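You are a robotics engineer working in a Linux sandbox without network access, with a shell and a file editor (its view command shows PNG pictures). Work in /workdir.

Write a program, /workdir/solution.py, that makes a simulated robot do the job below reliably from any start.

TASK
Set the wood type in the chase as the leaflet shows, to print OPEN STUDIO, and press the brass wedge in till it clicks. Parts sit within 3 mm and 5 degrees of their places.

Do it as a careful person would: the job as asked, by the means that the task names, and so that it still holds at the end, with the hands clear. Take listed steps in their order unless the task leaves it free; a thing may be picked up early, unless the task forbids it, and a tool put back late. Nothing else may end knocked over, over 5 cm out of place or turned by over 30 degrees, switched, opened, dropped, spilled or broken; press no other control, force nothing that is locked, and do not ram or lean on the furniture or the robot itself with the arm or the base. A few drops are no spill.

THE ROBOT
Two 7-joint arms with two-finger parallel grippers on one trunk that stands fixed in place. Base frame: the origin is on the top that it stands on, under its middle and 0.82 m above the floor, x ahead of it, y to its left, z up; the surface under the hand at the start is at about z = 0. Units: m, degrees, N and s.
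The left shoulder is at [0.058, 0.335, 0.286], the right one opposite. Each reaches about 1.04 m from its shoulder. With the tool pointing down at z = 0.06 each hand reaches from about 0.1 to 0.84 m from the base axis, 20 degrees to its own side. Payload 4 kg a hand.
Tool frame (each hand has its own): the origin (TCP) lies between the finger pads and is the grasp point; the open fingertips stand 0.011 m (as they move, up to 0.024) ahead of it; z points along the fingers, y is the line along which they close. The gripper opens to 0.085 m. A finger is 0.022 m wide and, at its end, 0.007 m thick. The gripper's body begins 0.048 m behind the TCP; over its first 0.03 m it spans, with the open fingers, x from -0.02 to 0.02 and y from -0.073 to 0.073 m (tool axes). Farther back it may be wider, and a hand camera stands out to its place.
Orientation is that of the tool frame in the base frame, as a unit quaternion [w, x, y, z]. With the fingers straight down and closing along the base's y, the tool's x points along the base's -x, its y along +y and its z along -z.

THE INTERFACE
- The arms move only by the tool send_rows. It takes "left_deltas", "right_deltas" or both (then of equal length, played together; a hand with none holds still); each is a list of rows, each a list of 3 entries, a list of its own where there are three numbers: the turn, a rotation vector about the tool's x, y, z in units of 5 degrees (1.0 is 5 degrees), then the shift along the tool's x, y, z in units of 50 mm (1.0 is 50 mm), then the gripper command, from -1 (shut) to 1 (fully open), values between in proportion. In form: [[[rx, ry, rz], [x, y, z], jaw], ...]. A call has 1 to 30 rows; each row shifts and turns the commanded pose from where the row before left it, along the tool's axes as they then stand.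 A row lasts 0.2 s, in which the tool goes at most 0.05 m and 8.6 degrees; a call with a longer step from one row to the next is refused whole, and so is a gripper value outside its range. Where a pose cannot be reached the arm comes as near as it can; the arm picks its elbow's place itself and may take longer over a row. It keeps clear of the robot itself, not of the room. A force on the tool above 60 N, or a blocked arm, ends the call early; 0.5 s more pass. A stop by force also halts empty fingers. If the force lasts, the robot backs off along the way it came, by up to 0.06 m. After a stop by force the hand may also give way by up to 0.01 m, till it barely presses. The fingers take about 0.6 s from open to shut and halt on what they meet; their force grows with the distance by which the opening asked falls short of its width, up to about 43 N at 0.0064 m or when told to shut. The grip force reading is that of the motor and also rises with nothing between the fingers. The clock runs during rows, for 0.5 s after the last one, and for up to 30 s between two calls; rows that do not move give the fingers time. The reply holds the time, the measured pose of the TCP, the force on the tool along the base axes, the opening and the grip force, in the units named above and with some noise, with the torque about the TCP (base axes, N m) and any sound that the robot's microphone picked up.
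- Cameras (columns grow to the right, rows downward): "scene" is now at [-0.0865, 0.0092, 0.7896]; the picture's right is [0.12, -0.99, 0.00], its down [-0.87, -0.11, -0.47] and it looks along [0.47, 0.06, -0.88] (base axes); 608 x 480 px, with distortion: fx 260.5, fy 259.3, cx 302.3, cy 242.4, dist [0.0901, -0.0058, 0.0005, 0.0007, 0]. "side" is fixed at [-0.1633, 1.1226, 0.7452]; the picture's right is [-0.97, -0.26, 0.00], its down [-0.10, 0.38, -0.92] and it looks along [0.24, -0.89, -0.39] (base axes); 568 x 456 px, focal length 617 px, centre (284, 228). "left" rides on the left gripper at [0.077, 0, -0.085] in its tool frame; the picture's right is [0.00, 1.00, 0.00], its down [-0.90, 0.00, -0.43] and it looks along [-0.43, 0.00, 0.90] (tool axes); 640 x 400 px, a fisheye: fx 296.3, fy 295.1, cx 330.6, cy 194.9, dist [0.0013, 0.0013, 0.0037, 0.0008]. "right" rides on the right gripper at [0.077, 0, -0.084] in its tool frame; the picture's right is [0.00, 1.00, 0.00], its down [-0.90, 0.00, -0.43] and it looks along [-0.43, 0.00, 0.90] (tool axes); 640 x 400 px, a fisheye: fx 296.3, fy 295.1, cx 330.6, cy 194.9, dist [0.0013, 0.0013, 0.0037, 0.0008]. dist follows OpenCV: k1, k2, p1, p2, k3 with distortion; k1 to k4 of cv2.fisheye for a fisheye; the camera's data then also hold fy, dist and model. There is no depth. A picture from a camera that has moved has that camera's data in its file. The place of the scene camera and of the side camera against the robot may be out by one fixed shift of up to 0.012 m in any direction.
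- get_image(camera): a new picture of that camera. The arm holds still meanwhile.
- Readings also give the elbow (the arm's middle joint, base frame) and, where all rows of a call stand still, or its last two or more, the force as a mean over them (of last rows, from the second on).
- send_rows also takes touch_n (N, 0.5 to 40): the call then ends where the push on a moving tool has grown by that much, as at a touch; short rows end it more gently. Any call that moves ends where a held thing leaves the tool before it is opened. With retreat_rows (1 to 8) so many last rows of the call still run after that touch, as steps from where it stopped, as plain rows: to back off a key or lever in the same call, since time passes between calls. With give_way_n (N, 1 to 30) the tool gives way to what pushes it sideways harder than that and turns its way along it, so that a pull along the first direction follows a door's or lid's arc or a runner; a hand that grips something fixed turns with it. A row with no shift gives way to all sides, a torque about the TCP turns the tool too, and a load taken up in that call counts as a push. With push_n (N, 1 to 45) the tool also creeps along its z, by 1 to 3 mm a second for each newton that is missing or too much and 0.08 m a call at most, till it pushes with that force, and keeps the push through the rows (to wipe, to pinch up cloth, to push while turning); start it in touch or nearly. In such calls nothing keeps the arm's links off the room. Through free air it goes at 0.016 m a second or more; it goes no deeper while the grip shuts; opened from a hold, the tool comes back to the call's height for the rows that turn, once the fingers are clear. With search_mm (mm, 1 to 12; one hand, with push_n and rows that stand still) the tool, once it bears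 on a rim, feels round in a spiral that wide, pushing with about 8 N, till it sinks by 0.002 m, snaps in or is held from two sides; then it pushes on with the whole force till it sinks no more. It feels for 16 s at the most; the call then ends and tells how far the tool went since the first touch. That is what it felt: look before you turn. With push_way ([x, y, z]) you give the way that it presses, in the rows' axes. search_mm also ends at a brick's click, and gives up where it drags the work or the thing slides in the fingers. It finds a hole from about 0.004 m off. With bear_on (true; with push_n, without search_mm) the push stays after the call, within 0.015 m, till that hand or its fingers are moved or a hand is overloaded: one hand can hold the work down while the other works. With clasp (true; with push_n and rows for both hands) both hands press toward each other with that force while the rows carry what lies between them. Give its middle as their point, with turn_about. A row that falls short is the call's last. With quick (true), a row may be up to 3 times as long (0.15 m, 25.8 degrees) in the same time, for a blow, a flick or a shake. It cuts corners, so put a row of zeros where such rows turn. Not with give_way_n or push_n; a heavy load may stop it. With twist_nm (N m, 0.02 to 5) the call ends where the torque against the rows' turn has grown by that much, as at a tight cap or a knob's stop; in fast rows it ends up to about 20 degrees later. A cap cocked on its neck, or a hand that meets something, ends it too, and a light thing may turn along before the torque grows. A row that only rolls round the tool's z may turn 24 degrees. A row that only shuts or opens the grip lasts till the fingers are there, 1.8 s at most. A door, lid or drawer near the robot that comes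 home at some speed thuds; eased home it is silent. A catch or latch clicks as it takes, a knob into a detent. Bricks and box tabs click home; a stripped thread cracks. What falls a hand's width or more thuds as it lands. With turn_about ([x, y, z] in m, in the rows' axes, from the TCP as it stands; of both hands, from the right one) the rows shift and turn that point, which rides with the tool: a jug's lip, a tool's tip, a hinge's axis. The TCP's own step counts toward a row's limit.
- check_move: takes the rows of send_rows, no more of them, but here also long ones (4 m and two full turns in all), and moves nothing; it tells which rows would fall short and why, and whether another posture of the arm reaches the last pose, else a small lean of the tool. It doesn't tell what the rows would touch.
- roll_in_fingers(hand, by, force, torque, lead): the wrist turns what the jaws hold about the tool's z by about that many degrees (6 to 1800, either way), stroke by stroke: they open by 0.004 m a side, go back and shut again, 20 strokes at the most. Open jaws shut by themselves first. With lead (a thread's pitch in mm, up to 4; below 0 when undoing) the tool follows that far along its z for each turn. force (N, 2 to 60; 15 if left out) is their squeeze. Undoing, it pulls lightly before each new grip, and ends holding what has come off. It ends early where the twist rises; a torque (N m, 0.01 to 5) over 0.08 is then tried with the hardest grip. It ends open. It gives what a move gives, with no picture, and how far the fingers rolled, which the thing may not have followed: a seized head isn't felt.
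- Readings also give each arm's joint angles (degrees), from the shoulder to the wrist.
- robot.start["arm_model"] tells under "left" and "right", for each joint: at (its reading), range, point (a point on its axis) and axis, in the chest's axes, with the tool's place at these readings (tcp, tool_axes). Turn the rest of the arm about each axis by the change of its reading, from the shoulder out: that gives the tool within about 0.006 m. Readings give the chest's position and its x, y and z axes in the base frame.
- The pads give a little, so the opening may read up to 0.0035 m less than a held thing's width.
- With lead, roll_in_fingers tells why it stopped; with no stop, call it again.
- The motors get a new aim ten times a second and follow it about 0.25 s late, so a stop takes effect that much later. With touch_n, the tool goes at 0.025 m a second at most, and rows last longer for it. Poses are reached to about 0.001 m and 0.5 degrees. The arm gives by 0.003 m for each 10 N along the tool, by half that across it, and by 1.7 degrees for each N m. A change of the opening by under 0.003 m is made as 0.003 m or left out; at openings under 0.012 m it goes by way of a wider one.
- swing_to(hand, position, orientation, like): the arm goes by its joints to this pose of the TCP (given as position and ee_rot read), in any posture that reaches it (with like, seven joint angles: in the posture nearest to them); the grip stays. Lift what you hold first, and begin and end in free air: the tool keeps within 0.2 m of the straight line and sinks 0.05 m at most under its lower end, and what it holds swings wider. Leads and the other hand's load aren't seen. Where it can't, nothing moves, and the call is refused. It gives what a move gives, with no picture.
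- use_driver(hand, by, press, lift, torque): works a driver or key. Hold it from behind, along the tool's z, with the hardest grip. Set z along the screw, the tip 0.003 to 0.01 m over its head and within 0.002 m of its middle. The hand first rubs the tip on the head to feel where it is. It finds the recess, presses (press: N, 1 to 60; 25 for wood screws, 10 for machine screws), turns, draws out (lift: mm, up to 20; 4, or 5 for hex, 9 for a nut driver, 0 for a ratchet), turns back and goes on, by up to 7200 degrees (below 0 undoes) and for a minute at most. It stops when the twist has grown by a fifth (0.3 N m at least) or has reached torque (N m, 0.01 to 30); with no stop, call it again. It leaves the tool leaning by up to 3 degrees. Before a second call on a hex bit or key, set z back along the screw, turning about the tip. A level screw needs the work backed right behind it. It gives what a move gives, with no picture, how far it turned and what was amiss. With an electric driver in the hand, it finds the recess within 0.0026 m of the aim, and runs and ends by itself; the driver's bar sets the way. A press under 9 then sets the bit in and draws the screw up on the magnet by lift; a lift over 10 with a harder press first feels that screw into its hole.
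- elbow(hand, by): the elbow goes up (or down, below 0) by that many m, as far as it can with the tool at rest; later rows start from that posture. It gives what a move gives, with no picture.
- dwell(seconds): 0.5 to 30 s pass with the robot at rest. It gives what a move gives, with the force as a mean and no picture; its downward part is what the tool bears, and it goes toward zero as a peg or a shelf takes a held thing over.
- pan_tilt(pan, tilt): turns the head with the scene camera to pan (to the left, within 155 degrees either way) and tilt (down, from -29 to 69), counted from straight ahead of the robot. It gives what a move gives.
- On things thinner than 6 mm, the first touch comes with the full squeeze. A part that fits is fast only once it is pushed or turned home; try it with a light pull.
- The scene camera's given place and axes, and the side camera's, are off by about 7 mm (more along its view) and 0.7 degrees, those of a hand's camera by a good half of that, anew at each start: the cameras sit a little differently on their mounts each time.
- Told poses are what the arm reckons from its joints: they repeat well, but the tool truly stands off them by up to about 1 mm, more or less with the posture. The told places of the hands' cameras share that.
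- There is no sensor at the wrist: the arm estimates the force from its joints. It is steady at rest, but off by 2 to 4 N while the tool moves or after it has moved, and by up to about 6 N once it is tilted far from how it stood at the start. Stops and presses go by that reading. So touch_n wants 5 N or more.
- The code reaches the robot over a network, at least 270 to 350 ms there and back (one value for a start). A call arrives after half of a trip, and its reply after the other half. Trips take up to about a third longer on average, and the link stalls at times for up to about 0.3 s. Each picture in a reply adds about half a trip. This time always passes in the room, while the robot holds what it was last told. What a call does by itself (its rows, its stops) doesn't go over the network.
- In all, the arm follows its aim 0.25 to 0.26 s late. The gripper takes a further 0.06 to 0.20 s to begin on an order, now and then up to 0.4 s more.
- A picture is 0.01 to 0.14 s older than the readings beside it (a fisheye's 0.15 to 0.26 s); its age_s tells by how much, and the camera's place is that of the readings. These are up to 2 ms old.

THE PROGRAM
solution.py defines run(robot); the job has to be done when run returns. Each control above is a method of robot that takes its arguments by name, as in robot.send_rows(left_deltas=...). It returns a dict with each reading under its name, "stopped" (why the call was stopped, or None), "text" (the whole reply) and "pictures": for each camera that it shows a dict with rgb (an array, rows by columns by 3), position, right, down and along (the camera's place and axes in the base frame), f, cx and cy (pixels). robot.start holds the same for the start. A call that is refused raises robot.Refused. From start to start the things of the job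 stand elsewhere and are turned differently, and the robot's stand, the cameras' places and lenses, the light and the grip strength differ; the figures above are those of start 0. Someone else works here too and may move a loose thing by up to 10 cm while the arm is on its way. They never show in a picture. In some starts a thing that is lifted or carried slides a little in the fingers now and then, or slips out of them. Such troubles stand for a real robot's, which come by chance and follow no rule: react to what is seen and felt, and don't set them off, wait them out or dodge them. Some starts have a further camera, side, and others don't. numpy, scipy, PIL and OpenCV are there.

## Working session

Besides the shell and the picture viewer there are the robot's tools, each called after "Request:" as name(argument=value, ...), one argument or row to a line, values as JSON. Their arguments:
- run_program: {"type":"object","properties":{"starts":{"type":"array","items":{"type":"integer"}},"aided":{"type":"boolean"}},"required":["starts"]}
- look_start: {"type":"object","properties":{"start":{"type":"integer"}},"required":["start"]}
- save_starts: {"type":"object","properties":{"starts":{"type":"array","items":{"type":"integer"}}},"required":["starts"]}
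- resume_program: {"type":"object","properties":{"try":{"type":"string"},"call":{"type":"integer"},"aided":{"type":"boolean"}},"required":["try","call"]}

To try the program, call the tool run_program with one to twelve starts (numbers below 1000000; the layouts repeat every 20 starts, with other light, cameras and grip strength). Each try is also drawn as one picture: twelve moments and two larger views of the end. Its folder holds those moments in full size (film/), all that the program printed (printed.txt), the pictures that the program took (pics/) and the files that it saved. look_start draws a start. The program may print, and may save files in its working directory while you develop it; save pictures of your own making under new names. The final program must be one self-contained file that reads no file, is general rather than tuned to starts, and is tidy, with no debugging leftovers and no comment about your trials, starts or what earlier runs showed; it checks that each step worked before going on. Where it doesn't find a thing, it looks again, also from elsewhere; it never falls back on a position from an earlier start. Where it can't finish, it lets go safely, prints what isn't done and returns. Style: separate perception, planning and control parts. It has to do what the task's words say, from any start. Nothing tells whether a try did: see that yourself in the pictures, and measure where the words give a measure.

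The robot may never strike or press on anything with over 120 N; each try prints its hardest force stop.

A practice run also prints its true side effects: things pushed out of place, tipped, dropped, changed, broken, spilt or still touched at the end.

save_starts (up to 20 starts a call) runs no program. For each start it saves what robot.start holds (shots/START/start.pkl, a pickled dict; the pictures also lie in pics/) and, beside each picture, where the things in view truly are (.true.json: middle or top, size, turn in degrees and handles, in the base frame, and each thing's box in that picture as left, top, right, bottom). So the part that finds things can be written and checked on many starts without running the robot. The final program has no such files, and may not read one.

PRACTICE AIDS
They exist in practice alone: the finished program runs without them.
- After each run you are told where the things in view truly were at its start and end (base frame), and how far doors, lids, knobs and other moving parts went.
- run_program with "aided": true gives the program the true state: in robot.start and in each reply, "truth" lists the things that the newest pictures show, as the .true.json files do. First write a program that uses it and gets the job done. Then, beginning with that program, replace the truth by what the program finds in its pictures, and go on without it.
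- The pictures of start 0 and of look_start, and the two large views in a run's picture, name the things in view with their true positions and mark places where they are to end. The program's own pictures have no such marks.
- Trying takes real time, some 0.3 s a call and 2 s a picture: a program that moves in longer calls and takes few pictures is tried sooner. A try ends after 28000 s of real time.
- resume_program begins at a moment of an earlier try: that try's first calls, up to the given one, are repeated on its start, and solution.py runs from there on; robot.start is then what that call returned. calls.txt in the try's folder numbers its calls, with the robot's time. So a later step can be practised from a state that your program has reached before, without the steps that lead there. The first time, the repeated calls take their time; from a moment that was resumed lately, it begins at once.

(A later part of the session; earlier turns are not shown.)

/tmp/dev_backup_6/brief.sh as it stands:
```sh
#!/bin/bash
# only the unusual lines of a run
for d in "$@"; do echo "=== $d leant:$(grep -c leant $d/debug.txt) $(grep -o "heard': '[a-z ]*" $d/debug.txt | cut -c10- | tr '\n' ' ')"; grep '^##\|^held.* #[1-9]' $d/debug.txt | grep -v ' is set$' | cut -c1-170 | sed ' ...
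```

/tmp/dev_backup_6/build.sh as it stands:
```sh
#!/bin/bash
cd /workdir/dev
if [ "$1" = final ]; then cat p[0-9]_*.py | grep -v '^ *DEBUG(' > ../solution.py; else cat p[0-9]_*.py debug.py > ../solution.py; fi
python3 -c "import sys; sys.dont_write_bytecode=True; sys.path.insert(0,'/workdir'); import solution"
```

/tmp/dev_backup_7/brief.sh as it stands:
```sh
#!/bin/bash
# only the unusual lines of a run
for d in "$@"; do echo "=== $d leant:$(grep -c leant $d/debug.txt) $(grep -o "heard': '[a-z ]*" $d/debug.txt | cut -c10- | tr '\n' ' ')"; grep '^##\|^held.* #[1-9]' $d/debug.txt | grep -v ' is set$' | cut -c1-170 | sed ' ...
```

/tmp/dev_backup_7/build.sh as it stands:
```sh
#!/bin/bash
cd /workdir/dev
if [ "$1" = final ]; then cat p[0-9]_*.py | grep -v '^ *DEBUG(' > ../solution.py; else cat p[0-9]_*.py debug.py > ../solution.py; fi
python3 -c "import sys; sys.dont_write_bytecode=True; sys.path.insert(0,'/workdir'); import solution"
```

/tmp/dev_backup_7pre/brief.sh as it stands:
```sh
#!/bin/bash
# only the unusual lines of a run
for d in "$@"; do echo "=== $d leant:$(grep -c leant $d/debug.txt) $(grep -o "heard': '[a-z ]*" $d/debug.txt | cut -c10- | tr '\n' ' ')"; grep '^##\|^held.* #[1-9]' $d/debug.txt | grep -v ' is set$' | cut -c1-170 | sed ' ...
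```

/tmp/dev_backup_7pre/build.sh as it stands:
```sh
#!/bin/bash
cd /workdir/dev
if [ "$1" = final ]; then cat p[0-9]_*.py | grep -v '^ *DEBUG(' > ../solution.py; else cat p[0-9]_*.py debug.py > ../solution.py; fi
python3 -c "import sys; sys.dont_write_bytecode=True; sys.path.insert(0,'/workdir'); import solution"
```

View /workdir/runs/038_start68/film.png

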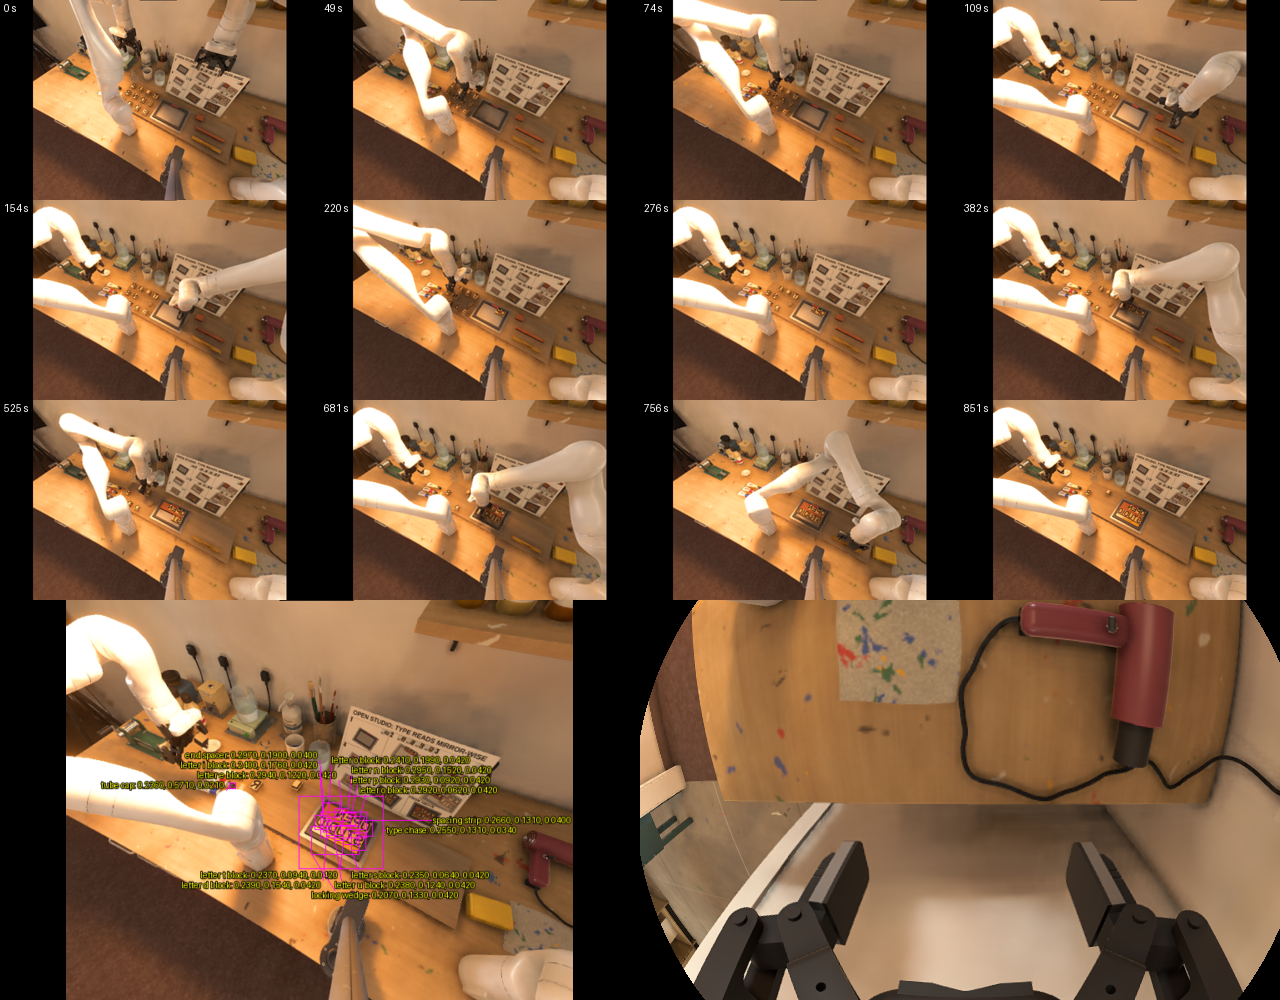

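```bash
cd /workdir/dev; ./brief.sh ../runs/038_start*; ./build.sh final; wc -l ../solution.py; grep -n -i 'debug\|truth\|open(\|pickle\|start [0-9]' ../solution.py | head -20
```

```text
=== ../runs/038_start61 leant:0 snap 
## moving O to a better place|## moving S to a better place|## moving U to a better place|## moving D to a better place|## moving I to a better place|## another try: I is not where it was|## moving O to a better place|## OPEN STUDIO is set and the wedge has clicked home|
=== ../runs/038_start62 leant:0 snap 
## moving N to a better place|## moving S to a better place|## another try: T is not where it was|## moving D to a better place|## OPEN STUDIO is set and the wedge has clicked home|
=== ../runs/038_start63 leant:0 snap 
## OPEN STUDIO is set and the wedge has clicked home|
=== ../runs/038_start64 leant:0 snap 
## another try: the right arm stopped on its way: stopped in row 5 (right hand): the held thing left the tool; the commanded pose is now the measured one|## N has slipped out of the fingers|## another try: the right arm stopped on its way: stopped in row 12 (right hand): the held thing left the tool; the commanded pose is now the measured one|## S has slipped out of the fingers|## OPEN STUDIO is set and the wedge has clicked home|
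=== ../runs/038_start65 leant:0 snap 
## moving N to a better place|## moving S to a better place|## moving D to a better place|## OPEN STUDIO is set and the wedge has clicked home|
=== ../runs/038_start66 leant:0 snap 
## OPEN STUDIO is set and the wedge has clicked home|
=== ../runs/038_start67 leant:0 snap 
held P [-10.1, 0.2, -5.5, -0.1, 12.4, 0.0] s0.56 #9|## moving S to a better place|## OPEN STUDIO is set and the wedge has clicked home|
=== ../runs/038_start68 leant:0 snap 
## moving O to a better place|## moving N to a better place|## moving S to a better place|## moving D to a better place|## another try: wedge slipped in the fingers|## wedge has slipped out of the fingers|## OPEN STUDIO is set and the wedge has clicked home|
=== ../runs/038_start69 leant:0 snap 
## moving N to a better place|## moving S to a better place|## moving D to a better place|## moving O to a better place|## OPEN STUDIO is set and the wedge has clicked home|
=== ../runs/038_start70 leant:0 snap 
## moving N to a better place|## moving S to a better place|## OPEN STUDIO is set and the wedge has clicked home|
2175 ../solution.py
```

```bash
cd /workdir; sed -n 1,520p solution.py
```

```text
"""Set wood type in a chase to print OPEN STUDIO and lock it with the brass wedge.

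Lengths are in metres and angles in radians unless a name says otherwise.  A pose is a 4 x 4
matrix.  Every part has its own frame: origin in the middle of its foot, x along the line of
type (to the right), y toward the head of the letters, z up.
"""
import functools
import itertools
from dataclasses import dataclass, field

import cv2
import numpy as np
from scipy.ndimage import gaussian_filter, maximum_filter, minimum_filter
from scipy.spatial import ConvexHull
from scipy.spatial.transform import Rotation

MM = 1e-3
DEG = np.pi / 180
CORNERS = np.array(list(itertools.product((-0.5, 0.5), repeat=3)))      # of a unit box


# ======================================================================================
# Geometry
# ======================================================================================

def pose(position=(0, 0, 0), rotation=None):
    matrix = np.eye(4)
    matrix[:3, 3] = position
    if rotation is not None:
        matrix[:3, :3] = rotation
    return matrix


def shift(x=0.0, y=0.0, z=0.0):
    return pose((x, y, z))


def turn(x=0.0, y=0.0, z=0.0):
    return pose(rotation=Rotation.from_rotvec([x, y, z]).as_matrix())


def nudge(step):
    """The pose of a shift and a rotation vector, given as six numbers."""
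    return shift(*step[:3]) @ turn(*step[3:])


def step_between(start, end):
    """The six numbers that lead from one pose to another, in the axes of the first."""
    change = inverse(start) @ end
    return np.r_[change[:3, 3], Rotation.from_matrix(change[:3, :3]).as_rotvec()]


def inverse(matrix):
    return pose(-matrix[:3, :3].T @ matrix[:3, 3], matrix[:3, :3].T)


def transform(matrix, points):
    return np.asarray(points, float) @ matrix[:3, :3].T + matrix[:3, 3]


def heading(matrix):
    return np.arctan2(matrix[1, 0], matrix[0, 0])


def tilt(matrix):
    return np.arccos(np.clip(matrix[2, 2], -1, 1))


def level(matrix, height):
    """The same place and heading, standing upright at the given height."""
    return shift(*matrix[:2, 3], height) @ turn(z=heading(matrix))


def unit(vectors):
    return vectors / np.maximum(np.linalg.norm(vectors, axis=-1, keepdims=True), 1e-12)


def hull(points):
    """The convex outline of points as seen from above."""
    return cv2.convexHull(np.float32(points[:, :2]))[:, 0]


def rectangle(width, depth, x=0.0, y=0.0):
    return np.array([[-1, -1], [1, -1], [1, 1], [-1, 1]]) * [width / 2, depth / 2] + [x, y]


# ======================================================================================
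# The things of the job: solid models, and the layout that the leaflet shows
# ======================================================================================

HIDDEN, BOARD, WOOD, INK, IRON, STEEL, RED, BROWN, BRASS = range(9)
LOG_COLOUR = np.log([[100, 100, 100], [150, 95, 55], [175, 113, 48], [65, 47, 39], [80, 61, 51],
                     [185, 139, 98], [215, 45, 25], [160, 68, 28], [195, 122, 32]])
HUES = {BRASS: [-0.3, 1.2, -0.75], BROWN: [1, -1, 0]}       # these stand out by their hue alone

BOARD_SIZE = np.array([780, 220]) * MM       # the chase starts in its middle
BOARD_TOP = 26 * MM
BED = 4 * MM                    # the bed of the chase and the top of its walls, over its foot
WALL_TOP = 15 * MM
INSIDE = np.array([166, 118]) * MM
FINGER_WIDTH = 22 * MM

TAB = (60, 8, 22.5)             # length, width and top of the wedge's handle, in mm
STROKE = 5.5
GLYPHS = {  # middle lines of the strokes in mm, mirrored as they are seen on the blocks
    "O": [[(5.6, 15.2), (10.2, 10.4), (10.2, -10.4), (5.6, -15.2), (-5.6, -15.2),
           (-10.2, -10.4), (-10.2, 10.4), (-5.6, 15.2), (5.6, 15.2)]],
    "P": [[(10.2, -18), (10.2, 15.2), (-5.6, 15.2), (-10.2, 10.4), (-10.2, 2.7), (-5.6, -2.3),
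           (10.2, -2.3)]],
    "E": [[(-12.9, 15.2), (10.2, 15.2), (10.2, -15.2), (-12.9, -15.2)], [(-8.9, 0), (10.2, 0)]],
    "N": [[(-10.2, 18), (-10.2, -18)], [(10.2, 18), (10.2, -18)], [(-10.2, -16), (10.2, 16)]],
    "S": [[(-12, 8.4), (-5.6, 15.2), (5.6, 15.2), (10.2, 10.4), (10.2, 4.6), (5.7, 0.8),
           (-5.7, -0.8), (-10.2, -4.6), (-10.2, -10.4), (-5.6, -15.2), (5.6, -15.2), (12, -8.4)]],
    "T": [[(-12.9, 15.2), (12.9, 15.2)], [(0, 15.2), (0, -18)]],
    "U": [[(-10.2, 18), (-10.2, -10.4), (-5.6, -15.2), (5.6, -15.2), (10.2, -10.4), (10.2, 18)]],
    "D": [[(10.2, 15.2), (10.2, -15.2), (-5.6, -15.2), (-10.2, -10.4), (-10.2, 10.4),
           (-5.6, 15.2), (10.2, 15.2)]],
    "I": [[(0, 18), (0, -18)]],
    "L": [[(10.2, 18), (10.2, -15.2), (-12.9, -15.2)]],
    "R": [[(10.2, -18), (10.2, 15.2), (-5.6, 15.2), (-10.2, 10.4), (-10.2, 4.2), (-5.6, -0.8),
           (10.2, -0.8)], [(-0.9, -0.8), (-11.1, -17.5)]],
}


class Solid:
    """A convex solid of one material, lofted through outlines given as (corners, height) in mm."""

    def __init__(self, material, *outlines):
        self.material = material
        rings = [np.c_[corners, np.full(len(corners), height)] * MM for corners, height in outlines]
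        self.corners = np.concatenate(rings)
        self.planes = np.unique(np.round(ConvexHull(self.corners).equations, 7), axis=0)
        self.edges = [edge for ring in rings for edge in zip(ring, np.roll(ring, -1, axis=0))]
        self.edges += [edge for low, high in zip(rings, rings[1:]) for edge in zip(low, high)]

    def depth(self, origin, rays):
        """How far each ray runs till it enters the solid; infinity where it misses."""
        slope = rays @ self.planes[:, :3].T
        gap = -(self.planes[:, :3] @ origin + self.planes[:, 3])
        cut = gap / np.where(np.abs(slope) < 1e-12, 1e-12, slope)
        enter = np.where(slope <= -1e-12, cut, 0).max(axis=1)
        leave = np.where(slope > -1e-12, cut, np.inf).min(axis=1)
        return np.where(enter < leave, enter, np.inf)


def prism(material, corners, low, high):
    return Solid(material, (corners, low), (corners, high))


class Shape:
    """A thing made of solids, with points along its edges for matching it to pictures.

    key is the material that marks it out against the material ground; size is that of its
    body without any relief, and symmetric tells that a half turn leaves it the same.
    """

    def __init__(self, name, solids, size, key, ground, symmetric=False, spacing=1.5):
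        self.name, self.solids, self.key, self.ground = name, solids, key, ground
        self.size, self.symmetric = np.array(size) * MM, symmetric
        corners = np.concatenate([solid.corners for solid in solids])
        self.height = corners[:, 2].max()
        self.extent = np.r_[self.size[:2], self.height]
        self.middle = (corners.min(axis=0) + corners.max(axis=0)) / 2
        self.radius = np.linalg.norm(corners - self.middle, axis=1).max()
        points, tangents = [], []
        for start, end in (edge for solid in solids for edge in solid.edges):
            count = int(np.linalg.norm(end - start) / (spacing * MM)) - 1
            for share in np.arange(1, count + 1) / (count + 1) if count > 0 else ():
                points.append(start + share * (end - start))
                tangents.append(unit(end - start))
        self.points, self.tangents = np.array(points), np.array(tangents)


def stroke_outlines(line):
    """The four corners of each straight piece of a stroke, mitred where pieces meet."""
    line = np.array(line, float)
    normals = unit(np.diff(line, axis=0)) @ [[0, 1], [-1, 0]]
    closed = np.allclose(line[0], line[-1])
    before = np.vstack([normals[-1 if closed else 0], normals])
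    after = np.vstack([normals, normals[0 if closed else -1]])
    mitre = (before + after) / (1 + (before * after).sum(axis=1, keepdims=True)) * STROKE / 2
    left, right = line + mitre, line - mitre
    return [np.array([left[i], left[i + 1], right[i + 1], right[i]]) for i in range(len(normals))]


def letter_shape(letter):
    width = 14 if letter == "I" else 30
    solids = [prism(WOOD, rectangle(width, 40), 0, 20)]
    solids += [prism(INK, corners, 20, 23) for line in GLYPHS[letter]
               for corners in stroke_outlines(line)]
    return Shape(letter, solids, (width, 40, 20), INK, WOOD, symmetric=letter in "OISN")


def chase_shape():
    solids = [prism(STEEL, rectangle(226, 178), 0, 4), prism(RED, rectangle(50, 8, 0, 67), 14.5, 15.1)]
    for width, depth, x, y in ((198, 16, 0, 67), (198, 16, 0, -67), (16, 150, 91, 0), (16, 150, -91, 0)):
        foot = rectangle(width, depth, x, y)
        solids.append(Solid(IRON, (foot, 4), (foot, 13.5), (rectangle(width - 3, depth - 3, x, y), 15)))
    return Shape("chase", solids, (226, 178, 15), IRON, STEEL, spacing=3)


def spacing_shape(name, width, depth):
    body = rectangle(width, depth)
    solids = [Solid(BROWN, (rectangle(width - 2, depth - 2), 0), (body, 1.5), (body, 19))]
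    return Shape(name, solids, (width, depth, 19), BROWN, BOARD, symmetric=True)


def wedge_shape():
    body = rectangle(164, 20)
    solids = [Solid(BRASS, (rectangle(160, 15), 0), (body, 6), (body, 12.5)),
              prism(BRASS, rectangle(*TAB[:2]), 12.5, TAB[2])]
    return Shape("wedge", solids, (164, 20, 12.5), BRASS, BOARD, symmetric=True, spacing=2)


def gripper_shape(opening):
    """The fingers and their links in the tool frame, a little oversize: what they hide."""
    half, tip = opening / MM / 2, fingertip(opening) / MM
    solids = [prism(HIDDEN, rectangle(42, 156), -130, tip - 62)]
    for side in (-1, 1):
        for width, thickness, back in ((24, 9, -1), (28, 18, 17), (42, 50, 36)):
            corners = rectangle(width, thickness, 0, side * (half - 1 + thickness / 2))
            solids.append(prism(HIDDEN, corners, tip - 62, tip - back))
    return Shape("gripper", solids, (42, 156, 0), HIDDEN, HIDDEN, spacing=1000)


def fingertip(opening):
    """How far the fingertips stand ahead of the tool's origin; they swing on links."""
    link = 57.15 * MM
    return 24.4 * MM - link + np.sqrt(link ** 2 - (opening / 2 - 6 * MM) ** 2)


LETTERS = [letter_shape(letter) for letter in GLYPHS]
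CHASE = chase_shape()
SPACER = spacing_shape("spacer", 44, 40)
STRIP = spacing_shape("strip", 165, 16)
WEDGE = wedge_shape()
SHAPES = {shape.name: shape for shape in LETTERS + [SPACER, STRIP, WEDGE]}
KINDS = (LETTERS, [SPACER], [STRIP], [WEDGE])       # shapes that are searched for together

# The leaflet's lines, from the red mark toward the robot; each is set from right to left.
LINES = (("O", "P", "E", "N", "spacer"), ("strip",), ("S", "T", "U", "D", "I", "O"), ("wedge",))


# ======================================================================================
# Perception: pictures, edge matching and template search
# ======================================================================================

@dataclass(eq=False)
class Body:
    """A shape at a pose; a fallen one doesn't stand upright on the board or on the chase's bed."""
    shape: Shape
    pose: np.ndarray
    fallen: bool = False

    @property
    def middle(self):
        return transform(self.pose, self.shape.middle)

    def corners(self, margin=0.0):
        return transform(self.pose, CORNERS * (self.shape.extent + 2 * margin) + self.shape.middle)

    def outline(self, margin=0.0):
        return hull(self.corners(margin))


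def cast(origin, rays, bodies):
    """The depth and the material that each ray meets first."""
    depth, material = np.full(len(rays), np.inf), np.full(len(rays), BOARD)
    for body in bodies:
        toward = body.middle - origin
        near = np.flatnonzero(toward @ toward - (rays @ toward) ** 2 < body.shape.radius ** 2)
        if len(near) == 0:
            continue
        start, local = transform(inverse(body.pose), origin), rays[near] @ body.pose[:3, :3]
        for solid in body.shape.solids:
            entry = solid.depth(start, local)
            first = entry < depth[near]
            depth[near[first]], material[near[first]] = entry[first], solid.material
    return depth, material


def contrast_weights(inner, outer):
    """Weights of the log colours that tell one material from another, hue before brightness."""
    change = LOG_COLOUR[outer] - LOG_COLOUR[inner]
    weights = change - 0.7 * change.mean(axis=-1, keepdims=True)
    for material, hue in HUES.items():
        weights = np.where((np.equal(inner, material) | np.equal(outer, material))[..., None], hue, weights)
    scale = (weights * change).sum(axis=-1, keepdims=True)
    return weights * scale / np.maximum(scale ** 2, 1e-4)


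class View:
    """One picture with its camera model and whatever of the robot hides a part of it."""

    def __init__(self, picture, mount=None, tool=None, opening=None):
        self.lens = picture
        self.rgb = np.asarray(picture["rgb"], np.float32)
        axes = np.stack([picture["right"], picture["down"], picture["along"]], axis=1)
        self.told = pose(picture["position"], Rotation.from_matrix(axes).as_matrix())
        self.pose = self.told if mount is None else self.told @ mount
        self.tool = tool
        self.screens = [] if tool is None else [Body(gripper_shape(opening), tool)]

    @property
    def eye(self):
        return self.pose[:3, 3]

    def project(self, points, camera=None):
        camera, lens = self.pose if camera is None else camera, self.lens
        x, y, z = np.moveaxis((points - camera[:3, 3]) @ camera[:3, :3], -1, 0)
        if lens.get("model") == "fisheye":
            radius = np.hypot(x, y) + 1e-12
            angle = np.arctan2(radius, z)
            scale = angle * np.polyval([*lens["dist"][::-1], 1], angle ** 2) / radius
            x, y = x * scale, y * scale
        else:
            k1, k2, p1, p2, k3 = lens.get("dist", np.zeros(5))
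            x, y = x / np.maximum(z, 1e-3), y / np.maximum(z, 1e-3)
            r2 = np.minimum(x * x + y * y, 4)
            scale = np.polyval([k3, k2, k1, 1], r2)
            x, y = (x * scale + 2 * p1 * x * y + p2 * (r2 + 2 * x * x),
                    y * scale + 2 * p2 * x * y + p1 * (r2 + 2 * y * y))
        return np.stack([lens["cx"] + lens["f"] * x, lens["cy"] + lens.get("fy", lens["f"]) * y], -1)

    def covers(self, pixels, margin=4):
        rows, columns = self.rgb.shape[:2]
        inside = ((pixels >= margin) & (pixels < [columns - margin, rows - margin])).all(axis=-1)
        if self.lens.get("model") == "fisheye":
            off_axis = np.linalg.norm(pixels - [self.lens["cx"], self.lens["cy"]], axis=-1)
            inside &= off_axis < 1.05 * self.lens["f"]
        return inside

    def colours(self, pixels):
        """The colours at an array of rows by columns of picture positions."""
        pixels = pixels.astype(np.float32)
        return cv2.remap(self.rgb, pixels[..., 0], pixels[..., 1], cv2.INTER_LINEAR,
                         borderMode=cv2.BORDER_REPLICATE)

    def sees(self, points):
        """Which points lie in the picture, clear of the fingers."""
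        rays = unit(points - self.eye)
        return self.covers(self.project(points)) & np.isinf(cast(self.eye, rays, self.screens)[0])

    def shows(self, body):
        return self.sees(transform(body.pose, body.shape.points)).mean() > 0.6


@dataclass
class Edges:
    """Edge points of a body (in its frame) and where a picture shows them, across the edge."""
    view: View
    points: np.ndarray
    pixels: np.ndarray
    normals: np.ndarray
    expected: int

    def misfit(self, body_pose, camera=None):
        shown = self.view.project(transform(body_pose, self.points), camera)
        return ((shown - self.pixels) * self.normals).sum(axis=1)


def match_edges(view, body, others, reach):
    """Find, within reach pixels, the body's edges at which two materials should meet."""
    local = body.shape.points
    points, tangents = transform(body.pose, local), body.shape.tangents @ body.pose[:3, :3].T
    rays, distance = unit(points - view.eye), np.linalg.norm(points - view.eye, axis=1)
    across = unit(np.cross(rays, tangents))
    pixels = view.project(points)
    bodies = [body, *others, *view.screens]

    def meets(chosen, offset):
        return cast(view.eye, unit(rays[chosen] + across[chosen] * offset / view.lens["f"]), bodies)

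    chosen = np.flatnonzero(view.covers(pixels))
    (depth_in, inner), (depth_out, outer) = meets(chosen, -0.1), meets(chosen, 0.1)
    usable = ((inner != outer) & (np.minimum(inner, outer) > HIDDEN)
              & ~(np.isin(inner, (WOOD, BOARD)) & np.isin(outer, (WOOD, BOARD)))
              & (np.abs(np.minimum(depth_in, depth_out) - distance[chosen]) < 0.7 * MM))
    chosen, inner, outer = chosen[usable], inner[usable], outer[usable]
    clean = (meets(chosen, -1.8)[1] == inner) & (meets(chosen, 1.8)[1] == outer)
    chosen, weights = chosen[clean], contrast_weights(inner[clean], outer[clean])
    if len(chosen) == 0:
        return Edges(view, np.zeros((0, 3)), np.zeros((0, 2)), np.zeros((0, 2)), 0)

    points, pixels = points[chosen], pixels[chosen]
    along = unit(view.project(points + tangents[chosen] * MM) - pixels)
    normals = along @ [[0, 1], [-1, 0]]
    normals *= np.sign(((view.project(points + across[chosen] * MM) - pixels) * normals).sum(axis=1))[:, None]
    steps = np.arange(-reach - 3, reach + 3.1, 0.5)
    line = pixels[:, None] + steps[:, None] * normals[:, None]
    offset, found = locate_step(sum(view.colours(line + side * along[:, None]) for side in (-1, 0, 1)) / 3 + 4,
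                                steps, weights, reach)
    return Edges(view, local[chosen][found], (pixels + normals * offset[:, None])[found],
                 normals[found], len(chosen))


def locate_step(profiles, steps, weights, reach):
    """Where each colour profile changes in the way that its weights ask for, and whether it does.

    A picture's hue is softer than its brightness, so the weights only pick the edge; its place
    is then taken from the change of colour that is really there.
    """
    rows = np.arange(len(profiles))
    change, steps = profiles[:, 4:] - profiles[:, :-4], steps[2:-2]
    response = (change / profiles.mean(axis=1, keepdims=True) * weights[:, None]).sum(axis=2)
    rough = np.argmax(np.where(np.abs(steps) <= reach, response * np.exp(-0.4 * (steps / reach) ** 2), -1), axis=1)
    jump = change[rows, rough - 2] + change[rows, rough + 2]
    sharp = (change * jump[:, None]).sum(axis=2)
    peak = np.argmax(np.where(np.abs(steps - steps[rough, None]) <= 1.5, sharp, -np.inf), axis=1)
    before, top, after = (sharp[rows, peak + side] for side in (-1, 0, 1))
    fraction = np.clip(0.25 * (before - after) / np.minimum(before - 2 * top + after, -1e-6), -0.5, 0.5)
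    return steps[peak] + fraction, response[rows, rough] > 0.12


def robust_solve(misfit, values, spread, scale):
    """Gauss-Newton steps on misfit (pixels), outliers weighted down, values held to 0 +- spread."""
    for _ in range(4):
        errors = misfit(values)
        slopes = np.stack([misfit(values + step) - errors for step in np.eye(len(values)) * 1e-5], 1) / 1e-5
        weighted = slopes.T / (1 + (errors / scale) ** 2) ** 2 / (4 * scale) ** 2
        values = values - np.linalg.solve(weighted @ slopes + np.diag(spread ** -2.0),
                                          weighted @ errors + values / spread ** 2)
    return values


def freedom(x, y, z, roll, pitch, yaw):
    """How far a pose may be off in its own axes, given in mm and degrees."""
    return np.maximum([x * MM, y * MM, z * MM, roll * DEG, pitch * DEG, yaw * DEG], 1e-6)


def fit_body(view, body, others, spread, reach=8):
    """Fit a body to a picture; gives the fitted body and the share of its edges that agree."""
    values = np.zeros(6)
    for window in [size for size in (16, 8, 4) if size <= reach] + [2, 2]:
        edges = match_edges(view, Body(body.shape, body.pose @ nudge(values)), others, window)
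        if len(edges.points) < 20:
            return body, 0.0

        def misfit(trial):
            return edges.misfit(body.pose @ nudge(trial))

        values = robust_solve(misfit, values, spread, window / 2.5)
    tolerance = max(0.8, 0.45 * MM * view.lens["f"] / np.linalg.norm(body.middle - view.eye))
    return Body(body.shape, body.pose @ nudge(values)), (np.abs(misfit(values)) < tolerance).sum() / edges.expected


def fit_mount(views, chase):
    """How a hand camera sits on its mount, from pictures of the chase taken from several sides."""
    values = np.zeros(12)
    spread = np.r_[freedom(5, 5, 5, 0.6, 0.6, 0.6), freedom(15, 15, 0.3, 0.1, 0.1, 5)]
    for window in (16, 8, 4, 2, 2):
        fitted = Body(CHASE, chase.pose @ nudge(values[6:]))
        for view in views:
            view.pose = view.told @ nudge(values[:6])
        matches = [match_edges(view, fitted, [], window) for view in views]

        def misfit(trial):
            mount, place = nudge(trial[:6]), chase.pose @ nudge(trial[6:])
            return np.concatenate([edges.misfit(place, edges.view.told @ mount) for edges in matches])

        values = robust_solve(misfit, values, spread, window / 2.5)
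    support = (np.abs(misfit(values)) < 1.0).sum() / max(sum(edges.expected for edges in matches), 1)
    return nudge(values[:6]), Body(CHASE, chase.pose @ nudge(values[6:])), support


def grid(width, depth, cell):
    """Points of a flat grid about the origin, rows along y and columns along x."""
    x, y = ((np.arange(count) - (count - 1) / 2) * cell for count in
            (2 * round(width / cell / 2) + 1, 2 * round(depth / cell / 2) + 1))
    return np.stack([*np.meshgrid(x, y), np.zeros((len(y), len(x)))], axis=-1)


def key_contrast(view, shape, points):
    """How much more the picture looks like the shape's key material than its ground, at points."""
    weights = contrast_weights(shape.ground, shape.key)
    return (np.log(view.colours(view.project(points)) + 4) @ weights).astype(np.float32)


def likeness(view, body):
    """How well the picture of a block's top agrees with the letter that it should bear, up to 1."""
    cell = 0.5 * MM
    points = transform(body.pose, grid(*body.shape.size[:2], cell) + [0, 0, body.shape.height - MM])
    flat = points.reshape(-1, 3)
    material = cast(view.eye, unit(flat - view.eye), [body, *view.screens])[1].reshape(points.shape[:2])
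    blur = np.linalg.norm(body.middle - view.eye) / view.lens["f"] / cell
    expected = cv2.GaussianBlur((material == INK).astype(np.float32), (0, 0), blur)
    usable = np.isin(material, (INK, WOOD)) & view.covers(view.project(points))
    usable = cv2.erode(usable.astype(np.uint8), np.ones((3, 3))) > 0
    if usable.mean() < 0.4:
        return 0.0
    return np.corrcoef(expected[usable], key_contrast(view, body.shape, points)[usable])[0, 1]


def template(shape, cell):
    """The key material of a shape as seen from straight above; round a letter it is half dark."""
    border = {IRON: 0, INK: 6 * MM}.get(shape.key, 16 * MM)
    points = grid(shape.size[0] + border, shape.size[1] + border, cell / 3)
    above = np.array([0, 0, 10.0])
    material = cast(above, unit(points.reshape(-1, 3) - above), [Body(shape, np.eye(4))])[1]
    mask = (material == shape.key) + 0.7 * ((material == BOARD) & (shape.key == INK))
    mask = cv2.GaussianBlur(mask.reshape(points.shape[:2]).astype(np.float32), (0, 0), 2.0)
    return mask[(len(mask) // 2) % 3::3, (mask.shape[1] // 2) % 3::3]


def search(view, shapes, centre, radius, base, threshold):
    """Rough poses, best first, of upright shapes of one kind that stand at the height base."""
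    kind = shapes[0]
    cell = 3 * MM if kind is CHASE else 1.5 * MM if kind.key == INK else 2 * MM
    height = base + (kind.height / 2 if kind.key in (BROWN, BRASS) else kind.height - MM)
    side = 2 * (radius + kind.radius + 10 * MM)
    points = grid(side, side, cell) + [centre[0], centre[1], height]
    picture = key_contrast(view, kind, points)
    clear = view.sees(points.reshape(-1, 3)).reshape(picture.shape)
    if not clear.any():
        return []
    picture[~clear] = np.median(picture[clear])
    middle = len(picture) // 2
    templates = [template(shape, cell) for shape in shapes]
    hits = []
    for yaw in np.arange(0, 360, 10 if kind.radius < 40 * MM else 4):
```

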